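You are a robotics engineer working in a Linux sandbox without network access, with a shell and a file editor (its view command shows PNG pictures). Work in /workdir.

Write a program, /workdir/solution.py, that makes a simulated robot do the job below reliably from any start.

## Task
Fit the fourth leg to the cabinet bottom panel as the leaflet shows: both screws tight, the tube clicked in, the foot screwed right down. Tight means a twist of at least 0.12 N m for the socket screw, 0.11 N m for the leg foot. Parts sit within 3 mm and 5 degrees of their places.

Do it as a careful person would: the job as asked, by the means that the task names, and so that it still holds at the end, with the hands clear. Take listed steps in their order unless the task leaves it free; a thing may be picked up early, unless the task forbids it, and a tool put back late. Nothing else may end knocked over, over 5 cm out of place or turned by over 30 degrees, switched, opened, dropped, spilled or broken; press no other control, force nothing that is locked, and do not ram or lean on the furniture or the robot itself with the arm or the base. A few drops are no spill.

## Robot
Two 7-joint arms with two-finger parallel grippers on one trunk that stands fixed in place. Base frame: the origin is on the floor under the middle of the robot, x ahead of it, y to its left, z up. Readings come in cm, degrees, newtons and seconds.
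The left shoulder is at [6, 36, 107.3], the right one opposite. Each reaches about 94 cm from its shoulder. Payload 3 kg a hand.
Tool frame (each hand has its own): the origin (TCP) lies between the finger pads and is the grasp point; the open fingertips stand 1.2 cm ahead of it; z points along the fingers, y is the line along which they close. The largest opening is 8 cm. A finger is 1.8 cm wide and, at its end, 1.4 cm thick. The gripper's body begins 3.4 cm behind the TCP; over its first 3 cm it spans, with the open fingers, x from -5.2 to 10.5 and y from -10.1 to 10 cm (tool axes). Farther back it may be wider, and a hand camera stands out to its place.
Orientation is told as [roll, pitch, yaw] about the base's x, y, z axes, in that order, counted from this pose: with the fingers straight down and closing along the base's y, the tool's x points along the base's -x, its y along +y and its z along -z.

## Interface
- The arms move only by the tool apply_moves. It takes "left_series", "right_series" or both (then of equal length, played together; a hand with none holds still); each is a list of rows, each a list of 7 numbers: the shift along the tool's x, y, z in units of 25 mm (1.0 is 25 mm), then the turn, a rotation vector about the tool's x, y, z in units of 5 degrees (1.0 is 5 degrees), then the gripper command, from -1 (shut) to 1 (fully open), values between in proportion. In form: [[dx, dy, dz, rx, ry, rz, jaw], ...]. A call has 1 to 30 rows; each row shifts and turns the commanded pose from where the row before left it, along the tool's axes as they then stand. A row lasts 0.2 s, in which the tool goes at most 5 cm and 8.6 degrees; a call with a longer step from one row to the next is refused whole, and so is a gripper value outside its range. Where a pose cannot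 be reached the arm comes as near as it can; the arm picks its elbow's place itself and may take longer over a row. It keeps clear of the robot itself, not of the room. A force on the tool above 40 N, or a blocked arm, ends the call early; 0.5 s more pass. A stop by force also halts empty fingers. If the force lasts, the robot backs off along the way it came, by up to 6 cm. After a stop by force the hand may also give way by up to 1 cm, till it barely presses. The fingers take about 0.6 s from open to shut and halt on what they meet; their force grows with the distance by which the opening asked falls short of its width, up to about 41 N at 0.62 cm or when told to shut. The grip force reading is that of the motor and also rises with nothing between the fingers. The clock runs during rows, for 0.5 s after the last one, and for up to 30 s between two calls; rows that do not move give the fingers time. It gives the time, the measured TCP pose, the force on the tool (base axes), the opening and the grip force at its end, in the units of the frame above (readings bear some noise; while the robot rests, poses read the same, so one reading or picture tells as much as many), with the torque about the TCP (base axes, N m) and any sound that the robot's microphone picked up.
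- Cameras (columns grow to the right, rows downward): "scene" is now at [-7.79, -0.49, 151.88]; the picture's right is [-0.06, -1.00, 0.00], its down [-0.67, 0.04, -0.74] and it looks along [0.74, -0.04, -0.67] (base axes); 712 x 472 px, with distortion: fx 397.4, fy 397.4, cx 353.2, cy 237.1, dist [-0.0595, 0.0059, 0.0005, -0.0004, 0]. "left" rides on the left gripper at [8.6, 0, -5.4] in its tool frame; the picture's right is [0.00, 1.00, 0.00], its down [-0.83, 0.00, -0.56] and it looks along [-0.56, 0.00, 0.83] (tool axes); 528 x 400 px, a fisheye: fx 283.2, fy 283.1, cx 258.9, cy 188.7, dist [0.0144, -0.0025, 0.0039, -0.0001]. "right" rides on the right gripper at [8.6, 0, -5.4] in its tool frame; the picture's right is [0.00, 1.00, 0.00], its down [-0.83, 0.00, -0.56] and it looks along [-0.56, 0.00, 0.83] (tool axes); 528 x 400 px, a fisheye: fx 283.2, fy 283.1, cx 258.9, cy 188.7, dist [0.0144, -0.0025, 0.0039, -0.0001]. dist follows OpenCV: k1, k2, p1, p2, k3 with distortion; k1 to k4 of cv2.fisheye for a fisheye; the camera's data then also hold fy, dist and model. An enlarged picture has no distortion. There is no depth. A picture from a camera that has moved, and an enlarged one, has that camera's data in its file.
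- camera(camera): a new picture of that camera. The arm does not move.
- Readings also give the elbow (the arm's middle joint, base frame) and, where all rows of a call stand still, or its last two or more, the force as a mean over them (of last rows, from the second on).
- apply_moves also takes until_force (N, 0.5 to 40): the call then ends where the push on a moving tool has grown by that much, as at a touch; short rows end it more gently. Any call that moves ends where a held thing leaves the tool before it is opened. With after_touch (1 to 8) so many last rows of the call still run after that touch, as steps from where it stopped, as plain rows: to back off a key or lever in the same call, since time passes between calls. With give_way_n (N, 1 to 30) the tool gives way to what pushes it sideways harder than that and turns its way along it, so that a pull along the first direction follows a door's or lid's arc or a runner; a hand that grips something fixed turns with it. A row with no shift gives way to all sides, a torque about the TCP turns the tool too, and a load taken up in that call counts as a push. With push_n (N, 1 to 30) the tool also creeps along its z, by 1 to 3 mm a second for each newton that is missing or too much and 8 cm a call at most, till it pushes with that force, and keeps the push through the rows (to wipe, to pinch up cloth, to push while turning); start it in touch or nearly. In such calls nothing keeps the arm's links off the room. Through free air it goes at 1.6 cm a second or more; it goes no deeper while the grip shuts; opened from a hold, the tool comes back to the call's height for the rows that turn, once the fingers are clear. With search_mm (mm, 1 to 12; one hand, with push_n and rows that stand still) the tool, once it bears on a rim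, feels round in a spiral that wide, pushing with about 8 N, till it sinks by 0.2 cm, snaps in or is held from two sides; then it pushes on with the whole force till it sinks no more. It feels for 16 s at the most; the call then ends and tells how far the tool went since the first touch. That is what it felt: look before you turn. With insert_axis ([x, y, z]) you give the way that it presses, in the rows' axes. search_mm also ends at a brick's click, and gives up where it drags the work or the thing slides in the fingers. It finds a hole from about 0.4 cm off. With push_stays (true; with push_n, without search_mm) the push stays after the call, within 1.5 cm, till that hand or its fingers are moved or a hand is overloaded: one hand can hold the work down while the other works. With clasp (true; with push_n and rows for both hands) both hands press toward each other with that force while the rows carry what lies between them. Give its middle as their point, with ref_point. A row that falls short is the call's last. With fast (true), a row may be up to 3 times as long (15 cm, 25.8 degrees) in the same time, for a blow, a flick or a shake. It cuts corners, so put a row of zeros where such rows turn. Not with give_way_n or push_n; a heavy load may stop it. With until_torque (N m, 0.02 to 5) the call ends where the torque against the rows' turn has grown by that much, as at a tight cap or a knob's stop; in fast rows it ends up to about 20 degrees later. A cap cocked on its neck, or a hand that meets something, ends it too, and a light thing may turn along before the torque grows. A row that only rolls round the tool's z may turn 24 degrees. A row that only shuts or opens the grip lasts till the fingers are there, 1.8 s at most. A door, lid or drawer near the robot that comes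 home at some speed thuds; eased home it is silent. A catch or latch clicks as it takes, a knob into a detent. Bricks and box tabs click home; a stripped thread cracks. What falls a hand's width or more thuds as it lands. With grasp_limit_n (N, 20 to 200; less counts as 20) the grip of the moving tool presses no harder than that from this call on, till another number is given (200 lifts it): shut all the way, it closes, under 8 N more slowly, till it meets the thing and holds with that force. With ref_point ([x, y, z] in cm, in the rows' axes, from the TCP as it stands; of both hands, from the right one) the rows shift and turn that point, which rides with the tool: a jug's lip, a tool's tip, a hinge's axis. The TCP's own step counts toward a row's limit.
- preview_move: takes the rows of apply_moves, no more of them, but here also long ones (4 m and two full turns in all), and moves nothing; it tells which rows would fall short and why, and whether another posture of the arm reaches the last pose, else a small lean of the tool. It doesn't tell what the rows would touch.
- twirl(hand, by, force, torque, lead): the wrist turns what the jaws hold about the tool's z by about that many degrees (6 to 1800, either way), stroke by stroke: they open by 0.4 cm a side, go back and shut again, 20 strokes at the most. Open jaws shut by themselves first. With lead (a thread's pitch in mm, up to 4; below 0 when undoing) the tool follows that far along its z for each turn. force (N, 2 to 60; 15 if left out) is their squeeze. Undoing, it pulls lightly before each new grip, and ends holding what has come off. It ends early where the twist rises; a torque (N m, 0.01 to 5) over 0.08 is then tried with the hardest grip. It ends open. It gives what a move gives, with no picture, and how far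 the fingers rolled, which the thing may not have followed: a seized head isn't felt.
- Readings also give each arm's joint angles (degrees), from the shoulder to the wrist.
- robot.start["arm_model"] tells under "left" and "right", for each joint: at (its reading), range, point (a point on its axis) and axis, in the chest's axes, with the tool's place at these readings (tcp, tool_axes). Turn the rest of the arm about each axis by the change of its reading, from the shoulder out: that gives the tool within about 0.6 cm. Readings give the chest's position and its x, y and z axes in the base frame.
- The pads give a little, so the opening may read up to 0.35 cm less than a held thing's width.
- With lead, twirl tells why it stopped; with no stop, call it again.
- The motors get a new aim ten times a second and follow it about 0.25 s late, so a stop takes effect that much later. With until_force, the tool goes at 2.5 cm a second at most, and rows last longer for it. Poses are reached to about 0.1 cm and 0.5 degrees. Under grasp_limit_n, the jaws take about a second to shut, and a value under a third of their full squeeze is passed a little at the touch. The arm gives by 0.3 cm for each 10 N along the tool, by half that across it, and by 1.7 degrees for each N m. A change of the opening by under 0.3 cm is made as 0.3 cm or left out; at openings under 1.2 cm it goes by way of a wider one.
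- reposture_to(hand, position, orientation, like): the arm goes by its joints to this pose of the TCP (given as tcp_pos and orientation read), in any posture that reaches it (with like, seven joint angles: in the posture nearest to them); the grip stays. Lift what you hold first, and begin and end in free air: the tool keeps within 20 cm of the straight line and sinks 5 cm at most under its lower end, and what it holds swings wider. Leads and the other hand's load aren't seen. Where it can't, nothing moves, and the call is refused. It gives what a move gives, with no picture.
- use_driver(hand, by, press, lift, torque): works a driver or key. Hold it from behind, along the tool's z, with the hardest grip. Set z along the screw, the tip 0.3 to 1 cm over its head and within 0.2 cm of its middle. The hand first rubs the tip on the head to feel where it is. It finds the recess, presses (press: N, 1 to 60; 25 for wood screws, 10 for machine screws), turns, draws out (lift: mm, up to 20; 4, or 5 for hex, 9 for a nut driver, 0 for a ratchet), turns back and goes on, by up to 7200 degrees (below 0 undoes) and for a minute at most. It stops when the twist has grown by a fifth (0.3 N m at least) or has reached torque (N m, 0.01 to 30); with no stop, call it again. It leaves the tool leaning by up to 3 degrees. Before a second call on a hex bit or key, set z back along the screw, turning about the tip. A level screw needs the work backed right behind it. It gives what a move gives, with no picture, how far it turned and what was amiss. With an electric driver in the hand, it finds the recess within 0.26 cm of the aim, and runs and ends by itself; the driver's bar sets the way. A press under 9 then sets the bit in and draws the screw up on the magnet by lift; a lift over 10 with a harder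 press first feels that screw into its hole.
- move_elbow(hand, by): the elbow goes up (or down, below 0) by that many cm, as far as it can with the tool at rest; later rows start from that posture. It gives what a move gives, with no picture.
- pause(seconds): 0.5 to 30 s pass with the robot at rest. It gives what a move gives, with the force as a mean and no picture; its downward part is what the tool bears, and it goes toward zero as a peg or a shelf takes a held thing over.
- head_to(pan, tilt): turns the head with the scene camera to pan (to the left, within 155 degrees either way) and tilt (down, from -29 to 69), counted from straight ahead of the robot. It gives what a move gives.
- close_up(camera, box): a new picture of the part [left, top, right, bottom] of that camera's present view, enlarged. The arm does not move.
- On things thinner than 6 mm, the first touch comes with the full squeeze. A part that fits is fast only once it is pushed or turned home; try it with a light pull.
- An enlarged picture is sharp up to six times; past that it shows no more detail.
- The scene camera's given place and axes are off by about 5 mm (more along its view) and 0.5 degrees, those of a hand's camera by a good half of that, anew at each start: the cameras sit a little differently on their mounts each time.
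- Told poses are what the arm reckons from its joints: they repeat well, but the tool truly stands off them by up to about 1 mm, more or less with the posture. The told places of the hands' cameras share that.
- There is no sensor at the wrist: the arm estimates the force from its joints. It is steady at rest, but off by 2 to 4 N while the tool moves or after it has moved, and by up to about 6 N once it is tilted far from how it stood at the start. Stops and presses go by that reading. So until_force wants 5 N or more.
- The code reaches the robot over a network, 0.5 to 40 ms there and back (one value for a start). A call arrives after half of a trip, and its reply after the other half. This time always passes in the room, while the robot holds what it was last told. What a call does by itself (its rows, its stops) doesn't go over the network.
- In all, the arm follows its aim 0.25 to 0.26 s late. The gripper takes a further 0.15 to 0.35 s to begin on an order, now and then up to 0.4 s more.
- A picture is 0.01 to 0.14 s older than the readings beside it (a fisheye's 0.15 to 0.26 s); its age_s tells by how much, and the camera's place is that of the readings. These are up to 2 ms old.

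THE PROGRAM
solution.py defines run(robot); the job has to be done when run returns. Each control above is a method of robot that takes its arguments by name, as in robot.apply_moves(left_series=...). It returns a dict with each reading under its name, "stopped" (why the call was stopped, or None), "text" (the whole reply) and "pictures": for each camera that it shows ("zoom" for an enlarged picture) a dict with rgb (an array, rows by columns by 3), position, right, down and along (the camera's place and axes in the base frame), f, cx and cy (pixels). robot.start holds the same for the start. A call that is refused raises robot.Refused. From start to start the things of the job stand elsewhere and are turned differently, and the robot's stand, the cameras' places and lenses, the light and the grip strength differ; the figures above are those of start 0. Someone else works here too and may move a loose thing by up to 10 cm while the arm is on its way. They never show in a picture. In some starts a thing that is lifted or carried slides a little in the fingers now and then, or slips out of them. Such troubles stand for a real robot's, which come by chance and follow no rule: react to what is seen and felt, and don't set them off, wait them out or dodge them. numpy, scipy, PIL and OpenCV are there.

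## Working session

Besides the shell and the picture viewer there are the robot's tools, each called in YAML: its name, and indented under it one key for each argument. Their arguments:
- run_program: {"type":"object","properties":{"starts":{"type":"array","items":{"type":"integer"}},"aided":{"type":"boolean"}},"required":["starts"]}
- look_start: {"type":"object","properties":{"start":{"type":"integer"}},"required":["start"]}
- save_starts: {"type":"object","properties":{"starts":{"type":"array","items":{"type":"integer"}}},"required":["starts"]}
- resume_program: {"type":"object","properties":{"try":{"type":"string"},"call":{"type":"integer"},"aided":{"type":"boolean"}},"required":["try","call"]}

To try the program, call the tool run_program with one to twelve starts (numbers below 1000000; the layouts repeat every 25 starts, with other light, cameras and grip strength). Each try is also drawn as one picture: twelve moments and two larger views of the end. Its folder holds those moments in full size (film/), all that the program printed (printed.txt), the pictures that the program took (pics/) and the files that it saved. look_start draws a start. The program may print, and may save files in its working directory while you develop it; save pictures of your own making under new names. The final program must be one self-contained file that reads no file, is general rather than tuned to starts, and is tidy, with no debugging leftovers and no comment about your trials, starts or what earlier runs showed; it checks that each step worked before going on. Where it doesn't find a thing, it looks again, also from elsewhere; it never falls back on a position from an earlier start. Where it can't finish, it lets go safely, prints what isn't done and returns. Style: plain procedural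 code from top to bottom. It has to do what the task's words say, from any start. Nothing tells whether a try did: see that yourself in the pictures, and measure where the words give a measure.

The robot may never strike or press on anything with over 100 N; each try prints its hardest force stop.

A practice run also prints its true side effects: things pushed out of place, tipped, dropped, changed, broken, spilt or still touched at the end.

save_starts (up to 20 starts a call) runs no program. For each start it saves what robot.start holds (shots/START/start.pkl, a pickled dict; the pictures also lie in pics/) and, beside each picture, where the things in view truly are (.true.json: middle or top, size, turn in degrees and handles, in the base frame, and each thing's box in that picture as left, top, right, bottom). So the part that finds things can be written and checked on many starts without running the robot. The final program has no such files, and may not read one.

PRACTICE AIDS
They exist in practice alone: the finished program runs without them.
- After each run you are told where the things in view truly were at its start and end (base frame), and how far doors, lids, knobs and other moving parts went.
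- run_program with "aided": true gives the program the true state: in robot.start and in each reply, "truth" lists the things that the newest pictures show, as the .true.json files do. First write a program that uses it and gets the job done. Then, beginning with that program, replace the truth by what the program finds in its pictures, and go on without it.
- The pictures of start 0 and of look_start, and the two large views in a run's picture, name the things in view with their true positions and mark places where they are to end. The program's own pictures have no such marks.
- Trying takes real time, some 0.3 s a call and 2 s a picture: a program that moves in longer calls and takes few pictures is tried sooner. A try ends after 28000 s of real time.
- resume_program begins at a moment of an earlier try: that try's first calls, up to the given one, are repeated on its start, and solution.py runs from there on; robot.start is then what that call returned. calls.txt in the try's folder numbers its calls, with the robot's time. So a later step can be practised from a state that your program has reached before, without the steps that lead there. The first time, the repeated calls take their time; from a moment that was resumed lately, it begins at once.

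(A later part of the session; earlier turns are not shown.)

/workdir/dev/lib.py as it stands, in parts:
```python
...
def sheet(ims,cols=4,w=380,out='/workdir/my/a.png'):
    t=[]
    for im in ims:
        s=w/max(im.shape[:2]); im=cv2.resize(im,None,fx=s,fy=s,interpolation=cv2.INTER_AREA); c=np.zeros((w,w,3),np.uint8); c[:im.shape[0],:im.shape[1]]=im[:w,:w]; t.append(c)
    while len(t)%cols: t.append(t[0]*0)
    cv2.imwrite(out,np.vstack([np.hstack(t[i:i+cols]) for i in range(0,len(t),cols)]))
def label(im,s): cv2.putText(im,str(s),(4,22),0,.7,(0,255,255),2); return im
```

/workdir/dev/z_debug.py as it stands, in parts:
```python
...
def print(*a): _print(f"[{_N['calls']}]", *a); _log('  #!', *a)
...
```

```bash
cd /workdir; cat src/b_vision.py
```

```text
# ---------------------------------------------------------------- pictures

def camera_pose(picture):
    pose = shift(*picture['position'])
    pose[:3, :3] = Rotation.from_matrix(np.transpose([picture[key] for key in ('right', 'down', 'along')])).as_matrix()
    return pose


def project(view, points):
    local = (np.asarray(points) - view['pose'][:3, 3]) @ view['pose'][:3, :3]
    return local[..., :2] / np.maximum(local[..., 2:], 0.5) * view['f'] + view['centre']


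def back_project(view, pixels, height):
    """The points at that height which show at the pixels."""
    flat = (np.atleast_2d(pixels) - view['centre']) / view['f']
    rays = np.c_[flat, np.ones(len(flat))] @ view['pose'][:3, :3].T
    eye = view['pose'][:3, 3]
    return eye + rays * ((height - eye[2]) / np.minimum(rays[:, 2:], -1e-3))


def in_picture(view, points, border=0):
    pixels = project(view, points)
    return np.all((pixels >= border) & (pixels < np.array(view['light'].shape[::-1]) - 1 - border), axis=-1)


def make_view(picture):
    """An enlarged picture with its camera: grey values, and logarithms of brightness and of two colour ratios."""
    rgb = cv2.GaussianBlur(picture['rgb'].astype(np.float32), (0, 0), 1.0)
    colour = np.log(rgb + 4)
    return dict(pose=camera_pose(picture), f=picture['f'], centre=np.array([picture['cx'], picture['cy']]),
                grey=rgb.mean(2), hidden=np.zeros(rgb.shape[:2], bool),
                light=colour.mean(2), warm=colour[..., 0] - colour[..., 2], red=colour[..., 0] - colour[..., 1])


def sample(image, pixels):
    pixels = np.asarray(pixels, np.float32)
    flat = pixels.reshape(-1, pixels.shape[-2], 2)
    values = cv2.remap(np.asarray(image, np.float32), flat, None, cv2.INTER_LINEAR, borderMode=cv2.BORDER_REPLICATE)
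    return values.reshape(pixels.shape[:-1])


def pixels_per_cm(view, point):
    return view['f'] / ((point - view['pose'][:3, 3]) @ view['pose'][:3, 2])


def above(values, level, softness):
    return np.clip((values - level) / softness, -1, 1)


def colour_evidence(view, panel):
    """For each colour, how much each pixel speaks for it (1) or against it (-1).

    Colours are judged against the blue table top, which takes out the light's strength and cast.
    Where the white panel, whose mask is given, fills much of the picture, the table's colour is inferred from it.
    """
    if panel.mean() > 0.4:
        ground, offsets = panel, (0.85, 0.32, 0.155)
    else:
        smooth = cv2.blur(view['warm'], (7, 7))
        lit = (view['light'] > np.median(view['light'][~panel]) - 0.7) & ~view['hidden']
        ground, offsets = lit & (smooth < np.percentile(smooth[lit], 4) + 0.08), (0, 0, 0)
    light, warm, red = (view[key] - np.median(view[key][ground]) + offset for key, offset in zip(('light', 'warm', 'red'), offsets))
    table = np.minimum(-above(cv2.blur(warm, (3, 3)), 0.115, 0.05), above(light, -1.3, 0.2))
    plain = np.minimum(-table, np.maximum(-above(warm, 0.52, 0.1), -above(light, -1.3, 0.2)))
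    tinted = above(warm, 0.58, 0.1)
    wood = np.minimum(tinted, -above(red, 0.56, 0.06))
    evidence = {
        'white': np.minimum(plain, above(light, 0.42, 0.1)),
        'grey': np.minimum.reduce([plain, -above(light, 0.5, 0.1), np.maximum(above(light, -0.45, 0.15), 0.6)]),
        'black': np.minimum(plain, -above(light, -0.15, 0.15)),
        'wood': np.minimum(wood, 0.7 - 0.3 * above(light, 0.1, 0.15)),
        'lit wood': np.minimum(wood, 0.5 + 0.5 * above(light, 0.1, 0.15)),
        'orange': np.minimum.reduce([tinted, above(red, 0.5, 0.05), -above(red, 1.0, 0.1)]),
        'red': above(red, 1.0, 0.15),
        'steel': np.minimum(-tinted, above(light, -0.3, 0.2)),
    }
    # Another thing may stand in front, so only bare table speaks fully against a colour.
    evidence = {key: np.maximum(value, -0.65 - 0.35 * table) for key, value in evidence.items()}
    evidence.update(any=-0.3 * table, table=table)
    return {key: value * ~view['hidden'] for key, value in evidence.items()}


def paint(view, parts, pose):
    """The picture region that the parts cover, and for each of its pixels the number of the part."""
    outlines = [project(view, apply(pose, part['outline'])) for part in parts]
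    size = view['light'].shape[::-1]
    low = np.clip(np.min([points.min(0) for points in outlines], 0), 0, np.subtract(size, 1)).astype(int)
    high = np.clip(np.max([points.max(0) for points in outlines], 0) + 2, low + 1, size).astype(int)
    labels = np.zeros((high - low)[::-1], np.uint8)
    eye = (view['pose'][:3, 3] - pose[:3, 3]) @ pose[:3, 2]
    for index in np.argsort([-abs(part['middle'][2] - eye) for part in parts]):
        hull = cv2.convexHull(np.round(np.clip(outlines[index] - low, -3e4, 3e4) * 16).astype(np.int32))
        cv2.fillConvexPoly(labels, hull, int(index) + 1, shift=4)
    return (slice(low[1], high[1]), slice(low[0], high[0])), labels


def agreement(view, evidence, parts, pose):
    """The evidence summed over the shape's picture, and the area that this picture has."""
    region, labels = paint(view, parts, pose)
    total = area = 0.0
    for number, part in enumerate(parts, 1):
        mask = (labels == number).view(np.uint8)
        count = cv2.countNonZero(mask)
        total += count * cv2.mean(evidence[part['colour']][region], mask)[0]
        area += count * (part['colour'] != 'any')
    return total, max(area, 1.0)


def silhouette(view, parts, pose, margin=0):
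    region, labels = paint(view, parts, pose)
    mask = np.zeros(view['light'].shape, np.uint8)
    mask[region] = labels > 0
    return cv2.dilate(mask, np.ones((2 * margin + 1,) * 2, np.uint8)) > 0


def refine(view, evidence, parts, posed, steps, tolerance=0.02, stiffness=0.0):
    """Fit the shape, whose pose is posed(values). Gives the pose and the share of it that agrees."""
    steps = np.array(steps, float)
    area = agreement(view, evidence, parts, posed(0 * steps))[1]

    def misfit(values):
        return stiffness * values @ values - agreement(view, evidence, parts, posed(values * steps))[0] / area

    values = 0 * steps
    for size in (1.0, 0.3):
        simplex = values + size * np.vstack([0 * steps, np.eye(len(steps))])
        values = minimize(misfit, values, method='Nelder-Mead', options=dict(
            initial_simplex=simplex, xatol=tolerance, fatol=1.0, maxfev=60 * len(steps))).x
    total, area = agreement(view, evidence, parts, posed(values * steps))
    return posed(values * steps), total / area


def slid(pose):
    """The poses that a thing takes when it is shifted and turned on a level top."""
    return lambda values: shift(*values[:2]) @ about(pose[:3, 3], turn(Z, values[2])) @ pose


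def refine_standing(view, evidence, name, pose):
    extent = np.ptp(outline(SHAPES[name], pose), axis=0)[:2].max()
    step = min(0.8, extent / 8)
    return refine(view, evidence, SHAPES[name], slid(pose), (step, step, 125 * step / extent), tolerance=0.05)


def merit(view, evidence, name, pose):
    """How well the pose explains the picture, in pixels. One in which the thing could hardly be counts for less.

    From one side, a standing foot looks like one that leans toward the eye, so its last pictures count as well.
    """
    total = agreement(view, evidence, SHAPES[name], pose)[0]
    for earlier, black, point in FOOT_VIEWS[-3:] * (name == 'foot'):
        weight = (pixels_per_cm(view, point) / pixels_per_cm(earlier, point)) ** 2
        total += weight * max(agreement(earlier, {'black': black}, SHAPES[name], pose)[0], 0)
    points = apply(pose, thing_skin(name))
    sunk_in = name in ('socket', 'foot', 'tube') and room(points, ['socket', 'foot', 'tube']) < -1
    overhanging = name == 'screwdriver' and not on_table(points, -5).all()
    return total * (0.7 if sunk_in or overhanging else 1)


def search(view, evidence, name, rests):
    """Try the thing in all headings, for each stance at its spots, and refine the best tries."""
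    parts = coloured(name)
    main = max(parts, key=lambda part: len(part['inner']))
    limit = np.array(view['light'].shape[::-1]) - 1

    def votes(part, pose, spots):
        pixels = project(view, spots[:, None] + apply(pose, part['inner']))
        inside = np.all((pixels >= 0) & (pixels <= limit), axis=-1)
        pixels = np.clip(pixels, 0, limit).astype(int)
        return evidence[part['colour']][pixels[..., 1], pixels[..., 0]] * inside

    fits = []
    for stance, spots in rests:
        spots = spots[np.mean(votes(main, stance, spots) > 0, axis=1) > 0.15]
        tries = []
        for yaw in range(0, 360, 12) if len(spots) else ():
            pose = turn(Z, yaw) @ stance
            scores = np.hstack([votes(part, pose, spots) for part in parts]).mean(1)
            tries += [shift(*spot) @ pose for spot in spots[np.argsort(-scores)[:4]]]
        chosen = []
        for pose in sorted(tries, key=lambda pose: -agreement(view, evidence, SHAPES[name], pose)[0]):
            if len(chosen) < 4 and all(distance(pose, other) > 3 or turn_between(pose, other) > 40 for other in chosen):
                chosen.append(pose)
        fits += [refine_standing(view, evidence, name, pose) for pose in chosen]
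    return max(fits, default=(None, -1.0), key=lambda fit: merit(view, evidence, name, fit[0]))


def explain(view, evidence, name, pose):
    """Take the pixels that a thing accounts for out of the evidence for other things."""
    parts = SHAPES[name][2:] if name == 'panel' else SHAPES[name]
    for colour in {part['colour'] for part in parts}:
        mask = silhouette(view, [part for part in parts if part['colour'] == colour], pose, 2)
        for key in ('any', 'wood', 'lit wood') if 'wood' in colour else ('any', 'grey', 'black', 'orange'):
            evidence[key][mask] = np.minimum(evidence[key][mask], -0.2)


def rim_points(view, parts, pose):
    """Points on the shape's visible outline, in its own frame, and the outward way at each in the picture."""
    points, normals = [], []
    for part in parts:
        pixels = project(view, apply(pose, part['outline']))
        ring = cv2.convexHull(pixels.astype(np.float32), returnPoints=False).ravel()
        for start, end in zip(ring, np.roll(ring, -1)):
            edge = pixels[end] - pixels[start]
            count = int(norm(edge) / 6 + 0.7)
            for share in (np.arange(count) + 0.5) / max(count, 1):
                points.append(part['outline'][start] * (1 - share) + part['outline'][end] * share)
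                normals.append(unit([edge[1], -edge[0]]))
    if not points:
        return points, normals
    points, normals = np.array(points), np.array(normals)
    covered = silhouette(view, parts, pose) | view['hidden']
    beside = project(view, apply(pose, points)) + 3 * normals
    visible = in_picture(view, apply(pose, points), 8) & (sample(covered, beside) < 0.5)
    return points[visible], normals[visible]


def fit_outline(view, parts, posed, spreads, reaches):
    """Fit a shape's outline to the edges of something dark on a light ground.

    The pose is posed(values), and the values are expected within their spreads. One more value is the
    width by which all edges seem to lie too far out. Gives the pose and the share of the outline that is on an edge.
    """
    spreads = np.r_[spreads, 0.03]
    values = np.zeros(len(spreads))
    scale = pixels_per_cm(view, middle(parts, posed(values)))
    for reach in reaches:
        points, normals = rim_points(view, parts, posed(values))
        if len(points) < 12:
            return posed(values), 0.0
        pixels = project(view, apply(posed(values), points))
        offsets = np.arange(-int(reach * scale) - 2, int(reach * scale) + 3)
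        slopes = np.gradient(sample(view['grey'], pixels[:, None] + offsets[:, None] * normals[:, None]), axis=1)
        peaks = np.maximum(slopes - 0.7 * slopes.max(1, keepdims=True), 0)
        peaks *= np.abs(offsets - offsets[slopes.argmax(1), None]) < 5
        edges = pixels + normals * (peaks @ offsets / (peaks.sum(1) + 1e-6))[:, None]
        strong = slopes.max(1) > max(0.25 * np.percentile(slopes.max(1), 80), 1.0)

        def misses(values):
            return np.sum((project(view, apply(posed(values), points)) - edges) * normals, axis=1)[strong] / scale + values[-1]

        def residuals(values):
            bounded = np.arctan(misses(values) / (0.15 * reach)) * 0.15 * reach
            return np.r_[bounded / (0.004 * np.sqrt(len(points))), values / spreads]

        values = least_squares(residuals, values, x_scale=spreads).x
    return posed(values), np.sum(np.abs(misses(values)) < 0.04) / len(points)


def find_tip(view, pose):
    """Lay the outline of the driver's bit on its faint edges. Gives the tip's place and the mean contrast."""
    points, normals = rim_points(view, BIT, pose)
    shifts = grid((-1.6, 1.6), (-1.6, 1.6), 0.02) * pixels_per_cm(view, pose[:3, 3])
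    spots = project(view, apply(pose, points)) + shifts[:, None]
    contrast = sample(view['light'], spots + 3 * normals) - sample(view['light'], spots - 3 * normals)
    contrast = np.clip(contrast, -0.1, 0.1).mean(1)
    return back_project(view, project(view, pose[:3, 3]) + shifts[contrast.argmax()], pose[2, 3])[0], contrast.max()


def fit_tube_end(view, end, rings):
    """Lay the tube's flanks and the rings (radius, depth) of one end on the picture's edges. Gives their mean contrast."""
    eye = apply(inv(end), view['pose'][:3, 3])
    facing = np.arctan2(eye[1], eye[0])
    points, ways = [], []
    for (radius, depth), angle in itertools.product(rings, np.radians(np.arange(0, 360, 6))):
        if not depth or np.cos(angle) < -0.3:
            points.append([radius * np.cos(facing + angle), radius * np.sin(facing + angle), -depth])
            ways.append([-np.sin(facing + angle), np.cos(facing + angle), 0])
    for side, depth in itertools.product((-1, 1), np.arange(0.3, 2.3, 0.07)):
        angle = facing + side * np.arccos(min(1.7 / norm(eye[:2]), 1))
        points.append([1.7 * np.cos(angle), 1.7 * np.sin(angle), -depth])
        ways.append(Z)
    along = project(view, apply(end, np.add(points, 0.01 * np.array(ways)))) - project(view, apply(end, points))
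    normals = along[:, ::-1] * [1, -1] / norm(along, axis=1, keepdims=True)
    scale = pixels_per_cm(view, end[:3, 3])

    def contrast(images, pixels, reach):
        light, warm = (sample(image, pixels + reach * normals) - sample(image, pixels - reach * normals) for image in images)
        return np.tanh(np.hypot(light, 2 * warm) / 0.15).mean(-1)

    def pixels(values):
        return project(view, apply(shift(*view['pose'][:3, :3] @ values[:3]) @ end @ turn([*values[3:], 0], 10), points))

    values, best = np.zeros(5), 0.0
    for reach in (0.06, 0.035, 0.02):
        images = [cv2.GaussianBlur(view[key], (0, 0), 0.6 * reach * scale) for key in ('light', 'warm')]
        if not best:
            shifts = grid((-1.3, 1.3), (-1.3, 1.3), 0.04)
            values[:2] = shifts[contrast(images, pixels(values) + scale * shifts[:, None], reach * scale).argmax()]
        simplex = values + reach * np.vstack([np.zeros(5), np.diag([1, 1, 6, 3, 3])])
        fit = minimize(lambda values: -contrast(images, pixels(values), reach * scale), values,
                       method='Nelder-Mead', options=dict(initial_simplex=simplex, xatol=0.003, fatol=1.0))
        values, best = fit.x, -fit.fun
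    return best


def round_spots(view, point):
    """The middles and diameters of the round dark spots on the light, level top that the point lies on."""
    size = int(1.8 * pixels_per_cm(view, point)) | 1
    white = cv2.morphologyEx(view['grey'], cv2.MORPH_CLOSE, np.ones((size, size), np.uint8))
    dark = (view['grey'] < 0.65 * white) & (white > 0.4 * white.max()) & ~view['hidden']
    spots = []
    for contour in cv2.findContours(dark.astype(np.uint8), cv2.RETR_LIST, cv2.CHAIN_APPROX_NONE)[0]:
        rim = back_project(view, contour[:, 0], point[2])
        moments = cv2.moments(rim[:, :2].astype(np.float32))
        diameter = 2 * np.sqrt(moments['m00'] / np.pi)
        if 0.35 < diameter < 1.35:
            centre = np.array([moments['m10'] / moments['m00'], moments['m01'] / moments['m00'], point[2]])
            if norm(rim - centre, axis=1).max() < 0.65 * diameter:
                spots.append((centre, diameter))
    return spots


def find_holes(view, expected):
    """The seat's pose and the pixels of its four holes, or None. The pose is headed like the expected one.

    The holes' pattern may show too large or too small, as the camera's distance is not exactly known.
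    """
    spots = round_spots(view, expected[:3, 3])
    pegs, pilots = ([centre for centre, diameter in spots if (diameter > 0.8) == wide] for wide in (True, False))
    for pair, ends in itertools.product(itertools.permutations(pegs, 2), itertools.permutations(pilots, 2)):
        holes = np.array(pair + ends)
        seat = shift(*holes.mean(0)) @ turn(Z, heading(ends[1] - ends[0]))
        size = norm(ends[1] - ends[0]) / np.ptp(SCREW_HOLES)
        pattern = apply(seat, size * np.array(PEG_HOLES + SCREW_HOLES))
        if turn_between(seat, expected) < 90 and abs(size - 1) < 0.25 and np.abs(pattern - holes).max() < 0.25:
            return seat, project(view, holes)
    return None


# ---------------------------------------------------------------- what is where

PLACES = {}                                   # pose of each loose thing that no hand holds
HELD = {}                                     # hand: name of the thing and its pose in the tool frame
LET_GO = {name: [] for name in SHAPES}        # for each thing, the points where it has left a hand
FOOT_VIEWS = []                               # close pictures of the foot since anything was last touched
HOMES = {}                                    # where the things belong that have to go back
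DONE = []                                     # the finished parts of the job
TROUBLES = []                                 # what has gone wrong in the present step, since the last slip
EDGES = {}                                    # the table top's near, right and left edge
BACK_EDGE = 101.0                             # the leaflet stands behind this
SEARCH_ORDER = [['panel'], ['driver'], ['tool block'], ['parts block'], ['screw block'],
                ['socket'], ['screwdriver'], ['foot', 'tube']]
THINGS = sum(SEARCH_ORDER, [])


def seat():
    return PLACES['panel'] @ SEAT


def standing_screw(hole):
    return seat() @ shift(*hole) @ shift(z=SCREW_SET)


def upright(name):
    return PLACES[name][2, 2] > 0.7


def on_table(points, margin):
    x, y = np.asarray(points)[..., 0], np.asarray(points)[..., 1]
    return ((x > EDGES['near'] + margin) & (x < BACK_EDGE)
            & (y > EDGES['right'] + margin) & (y < EDGES['left'] - margin))


def table_evidence(view):
    """Colour evidence without the floor, the walls and the leaflet."""
    panel = np.zeros_like(view['hidden'])
    if 'panel' in PLACES:
        panel = silhouette(view, SHAPES['panel'][1:2], PLACES['panel']) & ~silhouette(view, SHAPES['panel'][2:], PLACES['panel'])
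    evidence = colour_evidence(view, panel & ~view['hidden'])
    rows, columns = np.indices(view['light'].shape)
    ground = back_project(view, np.c_[columns.ravel(), rows.ravel()], TABLE)
    if not EDGES:
        bare = cv2.erode(evidence['table'], np.ones((5, 5))).ravel() > 0.5
        (near, right, _), (_, left, _) = np.percentile(ground[bare], (0.1, 99.9), axis=0)
        EDGES.update(near=near, right=right, left=left)
    outside = ~on_table(ground, -1.0).reshape(rows.shape)
    for key in ('white', 'grey', 'black', 'wood', 'lit wood', 'orange'):
        evidence[key][outside] = np.minimum(evidence[key][outside], -0.2)
    return evidence


def ground_heights(points, name):
    """For each point, the height over the table of the top that the thing would lie on there."""
    heights = np.zeros(len(points))
    for support, height in (('panel', PANEL_TOP), ('parts block', 3 * bool(LET_GO[name]))):
        if support in PLACES and support != name:
            heights[gaps(points * [1, 1, 0] + TABLE * Z, SHAPES[support][:1], PLACES[support]) <= 0.01] = height
    return heights


def possible_rests(name, near=None, radius=6.0):
    """The stances in which the thing could be, each with the spots where it could be so."""
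    spots = grid((EDGES['near'], BACK_EDGE), (EDGES['right'], EDGES['left']), 1.4)
    spots = np.c_[spots, np.full(len(spots), TABLE)]
    if name == 'tool block' and 'driver' in PLACES and upright('driver'):
        near, radius = PLACES['driver'][:3, 3], 3.5
    if near is not None:
        spots = spots[norm(spots[:, :2] - near[:2], axis=1) < radius]
    grounds = spots + np.outer(ground_heights(spots, name), Z) if name in ('foot', 'tube') or LET_GO[name] else spots
    rests = [(stance, grounds) for stance in STANCES[name]]
    if name == 'driver':
        in_block = norm(spots - PLACES['tool block'][:3, 3], axis=1) < 3 if 'tool block' in PLACES else slice(None)
        return [(STANCES[name][0], spots[in_block])] + rests[1:] * bool(LET_GO[name])
    if name == 'socket' and 'parts block' in PLACES:
        off_block = gaps(spots, SHAPES['parts block'], PLACES['parts block'])
        in_holes = [(LEVEL, spots[off_block < 1] + 3 * Z)]
        if not LET_GO[name]:
            return in_holes + [(STANCES[name][0], spots[off_block > 4])]
        if 'panel' in PLACES:
            in_holes.append((LEVEL, grounds[norm(grounds - seat()[:3, 3], axis=1) < 1.5]))
        return in_holes + rests
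    return rests


def seek(view, evidence, names, least):
    """Search for things that may be taken for each other. Gives the poses that explain the picture best."""
    results = []
    for order in itertools.permutations(names):
        rest = {key: value.copy() for key, value in evidence.items()}
        found, total = {}, 0.0
        for name in order:
            pose, share = search(view, rest, name, possible_rests(name))
            if share > least:
                found[name] = pose
                total += agreement(view, rest, SHAPES[name], pose)[0]
                explain(view, rest, name, pose)
        results.append((total, found))
    return max(results, key=lambda result: result[0])[1]


def steel_evidence(view, scale):
    """How much each pixel speaks for a loose screw.

    That is the neutral colour on the table and the blocks, the grey on the panel, and the light on the socket's plate.
    """
    evidence, light = table_evidence(view), view['light']
    steel = np.maximum.reduce([evidence[key] for key in ('white', 'grey', 'black')])
    steel[silhouette(view, SHAPES['panel'][:1], PLACES['panel'], int(0.2 * scale))] = 0
    top = silhouette(view, [slab('any', 36.5, 27.5, PANEL_TOP, PANEL_TOP)], PLACES['panel'])
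    if top.any():
        shade = np.percentile(light[top], 85) - light[top]
        steel[top] = np.minimum(above(shade, 0.4, 0.1), -above(shade, 1.12, 0.1))
    plate = silhouette(view, [slab('any', 8.4, 4.4, PLATE, PLATE, 0.8)], seat())
    sheen = cv2.morphologyEx(light, cv2.MORPH_TOPHAT, np.ones((int(1.6 * scale),) * 2, np.uint8))
    steel[plate] = above(sheen[plate], 0.35, 0.1)
    for operation, size in ((cv2.MORPH_OPEN, 0.22), (cv2.MORPH_CLOSE, 0.4), (cv2.MORPH_OPEN, 0.3)):
        steel = cv2.morphologyEx(steel, operation, cv2.getStructuringElement(cv2.MORPH_ELLIPSE, (int(size * scale) | 1,) * 2))
    return steel * ~view['hidden']


def spot_screw(view, point, least=0.0):
    """The pose of the likeliest fallen screw in a picture about the point, and a score of its likeness.

    With a least score, a screw that stands on its head is looked for too. From afar it is a mere blob, which gets that score.
    """
    scale = pixels_per_cm(view, point)
    steel = steel_evidence(view, scale)
    blobs = dict(view, grey=cv2.GaussianBlur(-50 * steel, (0, 0), 0.04 * scale))
    known = view['hidden'].copy()
    for name, pose in PLACES.items():
        rods = [part for part in SHAPES[name] if part['corner'] == part['half'][0]]
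        if rods and name != 'screw':
            known |= silhouette(view, rods, pose, int(0.4 * scale))
    fits = []
    for contour in cv2.findContours((steel > 0.2).astype(np.uint8), cv2.RETR_LIST, cv2.CHAIN_APPROX_NONE)[0]:
        for height in (3, PANEL_TOP + PLATE, PANEL_TOP, 0):
            rim = back_project(view, contour[:, 0], TABLE + height + 0.4) - 0.4 * Z
            spot = rim.mean(0)
            if room(np.array([spot - 0.1 * Z]), ['screw']) < 0:
                break
        radius = cv2.minEnclosingCircle(rim[:, :2].astype(np.float32))[1]
        whole = in_picture(view, rim + 0.4 * Z, 3).all() and sample(known, contour[:, 0]).mean() < 0.6
        axis = heading(np.linalg.svd(rim - spot, full_matrices=False)[2][0])
        stances = [turn(Z, angle) @ STANCES['screw'][0] for angle in (axis, axis + 180)] * bool(0.7 < radius < 1.9)
        if least and whole and 0.35 < radius < 1.2 and height in (0, PANEL_TOP) and on_table(spot, 1):
            if room(np.array([spot + 1.5 * Z]), ['screw']) > 1.4 and norm(spot[:2] - point[:2]) < 12:
                stances.append(STANCES['screw'][1])
                fits.append((shift(*spot) @ stances[-1], least))
        for stance in stances * bool(whole):
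            pose, edged = fit_outline(blobs, SHAPES['screw'], slid(shift(*spot) @ stance), (0.3, 0.3, 15), (0.4, 0.25))
            if height == PANEL_TOP:
                pose, edged = fit_outline(view, SHAPES['screw'], slid(pose), (0.3, 0.3, 15), (0.2, 0.1))
            fits.append((pose, edged * np.divide(*agreement(view, {'steel': steel / 2 + 0.5}, SHAPES['screw'], pose))))
    return max(fits, key=lambda fit: fit[1], default=(None, 0))
```

```bash
cd /workdir; cat src/a_shapes.py; cat dev/lib.py
```

```text
"""Fit the fourth levelling leg to the cabinet bottom panel.

The left hand assembles: socket, two screws, tube, foot. The right hand fetches what the
left one cannot reach. Things are found by fitting their shapes to the pictures.
Lengths are in cm and angles in degrees; a pose is a 4 x 4 matrix in the base frame.
"""
import contextlib
import functools
import heapq
import itertools

import cv2
import numpy as np
from scipy.optimize import least_squares, minimize
from scipy.spatial.transform import Rotation

# ---------------------------------------------------------------- poses

X, Y, Z = np.eye(3)
inv = np.linalg.inv
norm = np.linalg.norm


def unit(vector):
    return np.asarray(vector, float) / max(norm(vector), 1e-9)


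def shift(x=0.0, y=0.0, z=0.0):
    pose = np.eye(4)
    pose[:3, 3] = x, y, z
    return pose


def turn(axis, angle=1.0):
    """Turn about the axis by the angle times the axis' length."""
    pose = np.eye(4)
    pose[:3, :3] = cv2.Rodrigues(np.radians(angle) * np.asarray(axis, float))[0]
    return pose


def turn_vector(pose):
    return np.degrees(Rotation.from_matrix(pose[:3, :3]).as_rotvec())


def swing(source, target):
    """The smallest turn that takes one direction to another."""
    return turn(unit(np.cross(source, target)), angle_between(source, target))


def angle_between(a, b):
    return np.degrees(np.arctan2(norm(np.cross(a, b)), np.dot(a, b)))


def apply(pose, points):
    return np.asarray(points) @ pose[:3, :3].T + pose[:3, 3]


def about(point, motion):
    """The motion, taken about the given point instead of the origin."""
    return shift(*point) @ motion @ shift(*-np.asarray(point))


def heading(vector):
    return np.degrees(np.arctan2(vector[1], vector[0]))


def wrap(angle, period=360):
    return (angle + period / 2) % period - period / 2


def distance(a, b):
    return norm(a[:3, 3] - b[:3, 3])


def turn_between(a, b):
    return norm(turn_vector(inv(a) @ b))


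def grid(x_range, y_range, step):
    return np.mgrid[x_range[0]:x_range[1]:step, y_range[0]:y_range[1]:step].reshape(2, -1).T


# ---------------------------------------------------------------- shapes

TABLE = 74.0
PANEL_TOP = 1.9
SEAT = shift(12.2, -8.75, PANEL_TOP)          # the free socket's place on the panel
FITTED = [(-12.2, -8.75), (-12.2, 8.75), (12.2, 8.75)]
PEG_HOLES = [(0, -1.2, 0), (0, 1.2, 0)]
SCREW_HOLES = [(-3.3, 0, 0), (3.3, 0, 0)]
SCREW_SET = -0.1                              # height of a screw's tip over the panel when it stands in its hole
SCREW_STANDS = [(-2.5, 0, 2.2), (2.5, 0, 2.2)]  # where the screws' tips are in their block
PEG, PLATE, BOSS = 0.9, 0.5, 2.6              # heights of the socket, from the underside of its plate
TUBE_LENGTH, FOOT_HEIGHT, SCREW_LENGTH, DRIVER_LENGTH = 7.5, 4.1, 2.1, 22.0
THREAD_LENGTH = 1.8
TUBE_TOP = PLATE + TUBE_LENGTH                # heights of a fitted leg over the panel
LEG_HEIGHT = TUBE_TOP + FOOT_HEIGHT - THREAD_LENGTH


def slab(colour, length, width, bottom, top, corner=0.0, x=0.0, y=0.0):
    """A box with rounded upright edges, with points on its edges and points inside it."""
    middle = np.array([x, y, (bottom + top) / 2])
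    half = np.array([length, width, top - bottom]) / 2
    rim = []
    for quarter, signs in enumerate(((1, 1), (-1, 1), (-1, -1), (1, -1))):
        for angle in np.linspace(0, np.pi / 2, 7 if corner else 1) + quarter * np.pi / 2:
            rim.append((half[:2] - corner) * signs + corner * np.array([np.cos(angle), np.sin(angle)]))
    edges = np.array([(*point, z) for point in rim for z in (-half[2], half[2])])
    steps = [np.linspace(-1, 1, int(min(2 + size / 1.5, 7))) * max(size - 0.25 - 0.3 * corner, 0) for size in half]
    inner = np.unique(list(itertools.product(*steps)), axis=0)
    return dict(colour=colour, middle=middle, half=half, corner=corner, outline=edges + middle, inner=inner + middle)


def rod(colour, diameter, bottom, top, x=0.0, y=0.0):
    return slab(colour, diameter, diameter, bottom, top, diameter / 2, x, y)


def board(side, face, length, width, height):
    return [slab(side, length, width, 0, height), slab(face, length, width, height - 0.01, height)]


def leg(x=0.0, y=0.0, z=0.0):
    """Plate, boss, tube and foot of a fitted leg."""
    return [slab('black', 8.8, 4.8, z, z + PLATE, 0.8, x, y), rod('black', 4.1, z + PLATE, z + BOSS, x, y),
            rod('any', 3.4, z + BOSS, z + TUBE_TOP, x, y), rod('black', 5.1, z + LEG_HEIGHT - 1.2, z + LEG_HEIGHT, x, y)]


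def foot(rim, face):
    return [rod('black', 1.6, 0, 0.2), rod('black', 2.05, 0.2, THREAD_LENGTH), rod('black', 2.9, THREAD_LENGTH, 2.9),
            rod('black', rim, 2.9, 3.75), rod('black', face, 3.75, FOOT_HEIGHT)]


# Each thing is a list of parts, stacked along its z. The socket's origin is under its
# plate, the driver's and the screw's at the tip, the foot's at the end of its stud. The tube's
# origin is its middle, and its z points to the countersunk end, which takes the foot.
SHAPES = {
    'panel': board('any', 'white', 37, 28, PANEL_TOP) + [part for x, y in FITTED for part in leg(x, y, PANEL_TOP)],
    'driver': [rod('any', 0.6, 0, 8), rod('any', 2.0, 8, 9), rod('black', 3.0, 9, 11),
               slab('red', 4.1, 4.1, 11.1, DRIVER_LENGTH - 0.2, 0.7)],
    'tool block': board('wood', 'lit wood', 10.5, 7, 7),
    'parts block': board('wood', 'lit wood', 22, 6, 3),
    'screw block': board('wood', 'lit wood', 10, 5, 3),
    'screwdriver': [rod('any', 0.6, -15.7, -4.7), rod('orange', 2.5, -5.3, -3.3),
                    rod('orange', 2.9, 3.1, 4.7), rod('black', 3.1, -3.3, 3.1)],
    'socket': leg()[:2],
    'foot': foot(5.07, 4.92),
    'tube': [rod('grey', 3.4, -TUBE_LENGTH / 2, TUBE_LENGTH / 2)],
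    'screw': [rod('steel', 0.38, 0, 0.15), rod('steel', 0.57, 0.15, 1.6),
              rod('steel', 1.05, 1.6, 1.95), rod('steel', 0.87, 1.95, SCREW_LENGTH)],
}

# From close by, the foot's outline runs over the tips of its ribs.
CLOSE_SHAPES = dict(SHAPES, foot=foot(5.26, 5.0))

# The end of the driver, with its point.
BIT = [rod('any', 0.55, 0.8, 2.5), rod('any', 0.65, 2.5, 4.0)]
BIT[0]['outline'] = np.vstack([BIT[0]['outline'], (0, 0, 0)])

# The edges, as radius and depth, that show on the tube's two ends.
COUNTERSUNK_END = [(1.7, 0), (1.28, 0), (1.175, 0.12)]
CHAMFERED_END = [(1.6, 0), (1.175, 0)]

# The ways in which each thing rests on a level top, before it is turned about the upright and shifted.
LEVEL = np.eye(4)
STANCES = {
    'panel': [LEVEL],
    'driver': [shift(z=0.6), shift(x=-14, z=2.05) @ turn(Y, 90)],
    'tool block': [LEVEL],
    'parts block': [LEVEL],
    'screw block': [LEVEL],
    'screwdriver': [shift(z=1.45) @ turn(Y, 85.7)],
    'socket': [shift(z=0.95) @ turn(Y, 12.5), shift(z=PEG)],
    'foot': [LEVEL, shift(x=-2, z=0.85) @ turn(Y, 60), shift(x=-2, z=2.5) @ turn(Y, 90),
             shift(z=FOOT_HEIGHT) @ turn(Y, 180)],
    'tube': [shift(z=1.7) @ turn(Y, 90), shift(z=TUBE_LENGTH / 2)],
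    'screw': [shift(x=-1.17, z=0.24) @ turn(Y, 80), shift(z=SCREW_LENGTH) @ turn(Y, 180)],
}


def coloured(name):
    return [part for part in SHAPES[name] if part['colour'] != 'any']


def outline(parts, pose=LEVEL):
    return apply(pose, np.vstack([part['outline'] for part in parts]))


def middle(parts, pose=LEVEL):
    points = outline(parts)
    return apply(pose, (points.min(0) + points.max(0)) / 2)


def skin(parts, step=1.7):
    """Points spread over the parts' surfaces."""
    points = []
    for part in parts:
        half, corner = part['half'], part['corner']
        box = np.array(list(itertools.product(*[np.linspace(-size, size, int(2 * size / step) + 2) for size in half])))
        box = box[np.isclose(np.abs(box), half).any(1)]
        core = np.clip(box[:, :2], corner - half[:2], half[:2] - corner)
        beyond = box[:, :2] - core
        box[:, :2] = core + beyond * corner / np.maximum(norm(beyond, axis=1, keepdims=True), corner + 1e-9)
        points.append(box + part['middle'])
    return np.vstack(points)


def gaps(points, parts, pose):
    """Each point's distance from the parts; below zero inside them."""
    local = apply(inv(pose), points)[:, None]
    corners = np.array([part['corner'] for part in parts])
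    out = np.abs(local - [part['middle'] for part in parts]) - [part['half'] for part in parts]
    x, y, z = out[..., 0] + corners, out[..., 1] + corners, out[..., 2]
    side = np.hypot(np.maximum(x, 0), np.maximum(y, 0)) + np.minimum(np.maximum(x, y), 0) - corners
    return (np.hypot(np.maximum(side, 0), np.maximum(z, 0)) + np.minimum(np.maximum(side, z), 0)).min(1)


import glob,pickle,sys
exec(''.join(open(f).read() for f in sorted(glob.glob('/workdir/src/[a-f]_*.py'))))
np.set_printoptions(precision=2, suppress=True, linewidth=200)
import re,json,os
def restore(b):
    s=pickle.loads(b)
    for k in 'PLACES HELD HOMES DONE EDGES FAULTS MOUNTS LENSES OPENING DRAWN LET_GO'.split():
        o=globals()[k]; o.clear(); o.extend(s.get(k,[])) if isinstance(o,list) else o.update(s.get(k,{}))
    for n in SHAPES: LET_GO.setdefault(n, [])
    for l in LENSES.values(): l['rgb']=np.zeros(l['rgb'],np.uint8)
    SHAPES['panel']=(SHAPES['panel'][:14]+leg(*SEAT[:3,3]))[:s['panel']] if isinstance(s['panel'],int) else SHAPES['panel'][:14]+s['panel']; READINGS.update(s['READINGS'])
_cache={}
def shots(run):
    """call number -> (function chain, args, reply with rgb loader, state)"""
    run=run if run.startswith('/') else glob.glob('/workdir/runs/'+run.replace('/','_start'))[0]
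    if run not in _cache:
        R=[x for x in pickle.load(open(run+'/replies.pkl','rb')) if x[4]]
        chain={int(l.split()[0]):l.split()[2] for l in open(run+'/log.txt') if re.match(r'\d+ t.* close_up',l)}
        files=sorted(glob.glob(run+'/pics/*_zoom.png'),key=lambda f:int(f.split('/')[-1].split('_')[0]))[-len(R):]
        _cache[run]={n:(chain[n],k,r,s,f) for (n,_,k,r,s),f in zip(R,files)}
    return _cache[run]
def replay(run,call):
    """restore the state at this close_up and make command() serve its picture"""
    global command
    chain,k,r,s,f=shots(run)[call]; restore(s)
    pic=dict(r['pictures']['zoom'],rgb=cv2.imread(f)[...,::-1].copy())
    def command(name,**a): return {'pictures':{'zoom':pic},'stopped':None}
    return k['camera'],pic,r.get('truth',[])
def draw(pic,view,parts,pose,col=(0,255,0),im=None,gain=1):
    im=np.clip(pic['rgb'][...,::-1]*float(gain),0,255).astype(np.uint8) if im is None else im
    for p in parts:
        h=cv2.convexHull(np.round(project(view,apply(pose,p['outline']))*16).astype(np.int32)); cv2.polylines(im,[h],True,col,1,cv2.LINE_AA,4)
    return im
def sheet(ims,cols=4,w=380,out='/workdir/my/a.png'):
    t=[]
    for im in ims:
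        s=w/max(im.shape[:2]); im=cv2.resize(im,None,fx=s,fy=s,interpolation=cv2.INTER_AREA); c=np.zeros((w,w,3),np.uint8); c[:im.shape[0],:im.shape[1]]=im[:w,:w]; t.append(c)
    while len(t)%cols: t.append(t[0]*0)
    cv2.imwrite(out,np.vstack([np.hstack(t[i:i+cols]) for i in range(0,len(t),cols)]))
def label(im,s): cv2.putText(im,str(s),(4,22),0,.7,(0,255,255),2); return im
```

```bash
cd /workdir; cat > /tmp/s1.py <<'E'
exec(open('/workdir/dev/lib.py').read())
ims=[label(cv2.imread(f'/workdir/runs/076_start1015/pics/{n}_zoom.png'),n) for n in (328,329,333,338,343,344,348,352,358,359,363,367)]
sheet(ims,4,400)
fs=sorted(glob.glob('/workdir/runs/076_start1019/pics/*_zoom.png'))
print([f.split('/')[-1][:3] for f in fs])
ims=[label(cv2.imread(f'/workdir/runs/076_start1019/pics/{n}_zoom.png'),n) for n in (276,280,283,288,291,292,296,300)]
sheet(ims,4,400,'/workdir/my/b.png')
E
python3 /tmp/s1.py; ls runs/076_start1015/pics | tr '\n' ' '; sed -n 300,345p runs/076_start1015/calls.txt | cut -c1-170
```

```text
['007', '013', '018', '036', '050', '055', '059', '064', '068', '073', '088', '093', '107', '112', '127', '147', '151', '165', '170', '185', '190', '202', '206', '220', '227', '243', '248', '276', '280', '283', '288', '291', '292', '296', '300', '307', '311', '315', '319', '320', '324', '329', '335', '339', '343', '346', '351', '354', '358', '361', '362', '366', '371', '378', '382', '387', '390', '391', '395', '399', '405', '410', '414', '418', '430', '434', '444', '448']
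000_left.json 000_left.png 000_right.json 000_right.png 000_scene.json 000_scene.png 002_scene.json 002_scene.png 007_zoom.json 007_zoom.png 012_zoom.json 012_zoom.png 017_zoom.json 017_zoom.png 035_zoom.json 035_zoom.png 050_zoom.json 050_zoom.png 054_zoom.json 054_zoom.png 059_zoom.json 059_zoom.png 064_zoom.json 064_zoom.png 068_zoom.json 068_zoom.png 073_zoom.json 073_zoom.png 085_zoom.json 085_zoom.png 089_zoom.json 089_zoom.png 104_zoom.json 104_zoom.png 124_zoom.json 124_zoom.png 137_zoom.json 137_zoom.png 141_zoom.json 141_zoom.png 157_zoom.json 157_zoom.png 162_zoom.json 162_zoom.png 174_zoom.json 174_zoom.png 178_zoom.json 178_zoom.png 194_zoom.json 194_zoom.png 202_zoom.json 202_zoom.png 218_zoom.json 218_zoom.png 223_zoom.json 223_zoom.png 254_zoom.json 254_zoom.png 258_zoom.json 258_zoom.png 265_zoom.json 265_zoom.png 277_zoom.json 277_zoom.png 284_zoom.json 284_zoom.png 297_zoom.json 297_zoom.png 328_zoom.json 328_zoom.png 329_zoom.json 329_zoom.png 333_zoom.json 333_zoom.png 338_zoom.json 338_zoom.png 343_zoom.json 343_zoom.png 344_zoom.json 344_zoom.png 348_zoom.json 348_zoom.png 352_zoom.json 352_zoom.png 358_zoom.json 358_zoom.png 359_zoom.json 359_zoom.png 363_zoom.json 363_zoom.png 367_zoom.json 367_zoom.png 383_zoom.json 383_zoom.png 388_zoom.json 388_zoom.png 389_zoom.json 389_zoom.png 393_zoom.json 393_zoom.png 397_zoom.json 397_zoom.png 413_zoom.json 413_zoom.png 420_zoom.json 420_zoom.png 432_zoom.json 432_zoom.png 436_zoom.json 436_zoom.png 300 412.5 s pause
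301 412.5 s close_up
302 415.0 s apply_moves
303 415.0 s preview_move
304 418.3 s apply_moves
305 419.6 s reposture_to
306 419.7 s close_up
307 420.1 s close_up
308 420.5 s preview_move
309 423.8 s apply_moves
310 424.9 s pause
311 424.9 s close_up
312 425.7 s preview_move
313 427.4 s apply_moves
314 428.4 s pause
315 428.4 s close_up
316 430.9 s apply_moves
317 430.9 s preview_move
318 435.0 s apply_moves
319 436.5 s reposture_to
320 436.5 s close_up
321 436.8 s close_up
322 437.6 s preview_move
323 441.7 s apply_moves
324 442.7 s pause
325 442.7 s close_up
326 444.6 s preview_move
327 446.9 s apply_moves
328 447.9 s pause
329 447.9 s close_up
330 448.9 s preview_move
331 450.6 s apply_moves
332 451.7 s apply_moves
333 453.6 s apply_moves
334 455.2 s apply_moves
335 456.5 s apply_moves
336 456.9 s preview_move
337 457.9 s apply_moves
338 459.9 s apply_moves
339 461.0 s apply_moves
340 462.5 s apply_moves
341 462.6 s preview_move
342 464.0 s apply_moves
343 465.0 s pause
344 465.0 s close_up
345 467.6 s apply_moves
```

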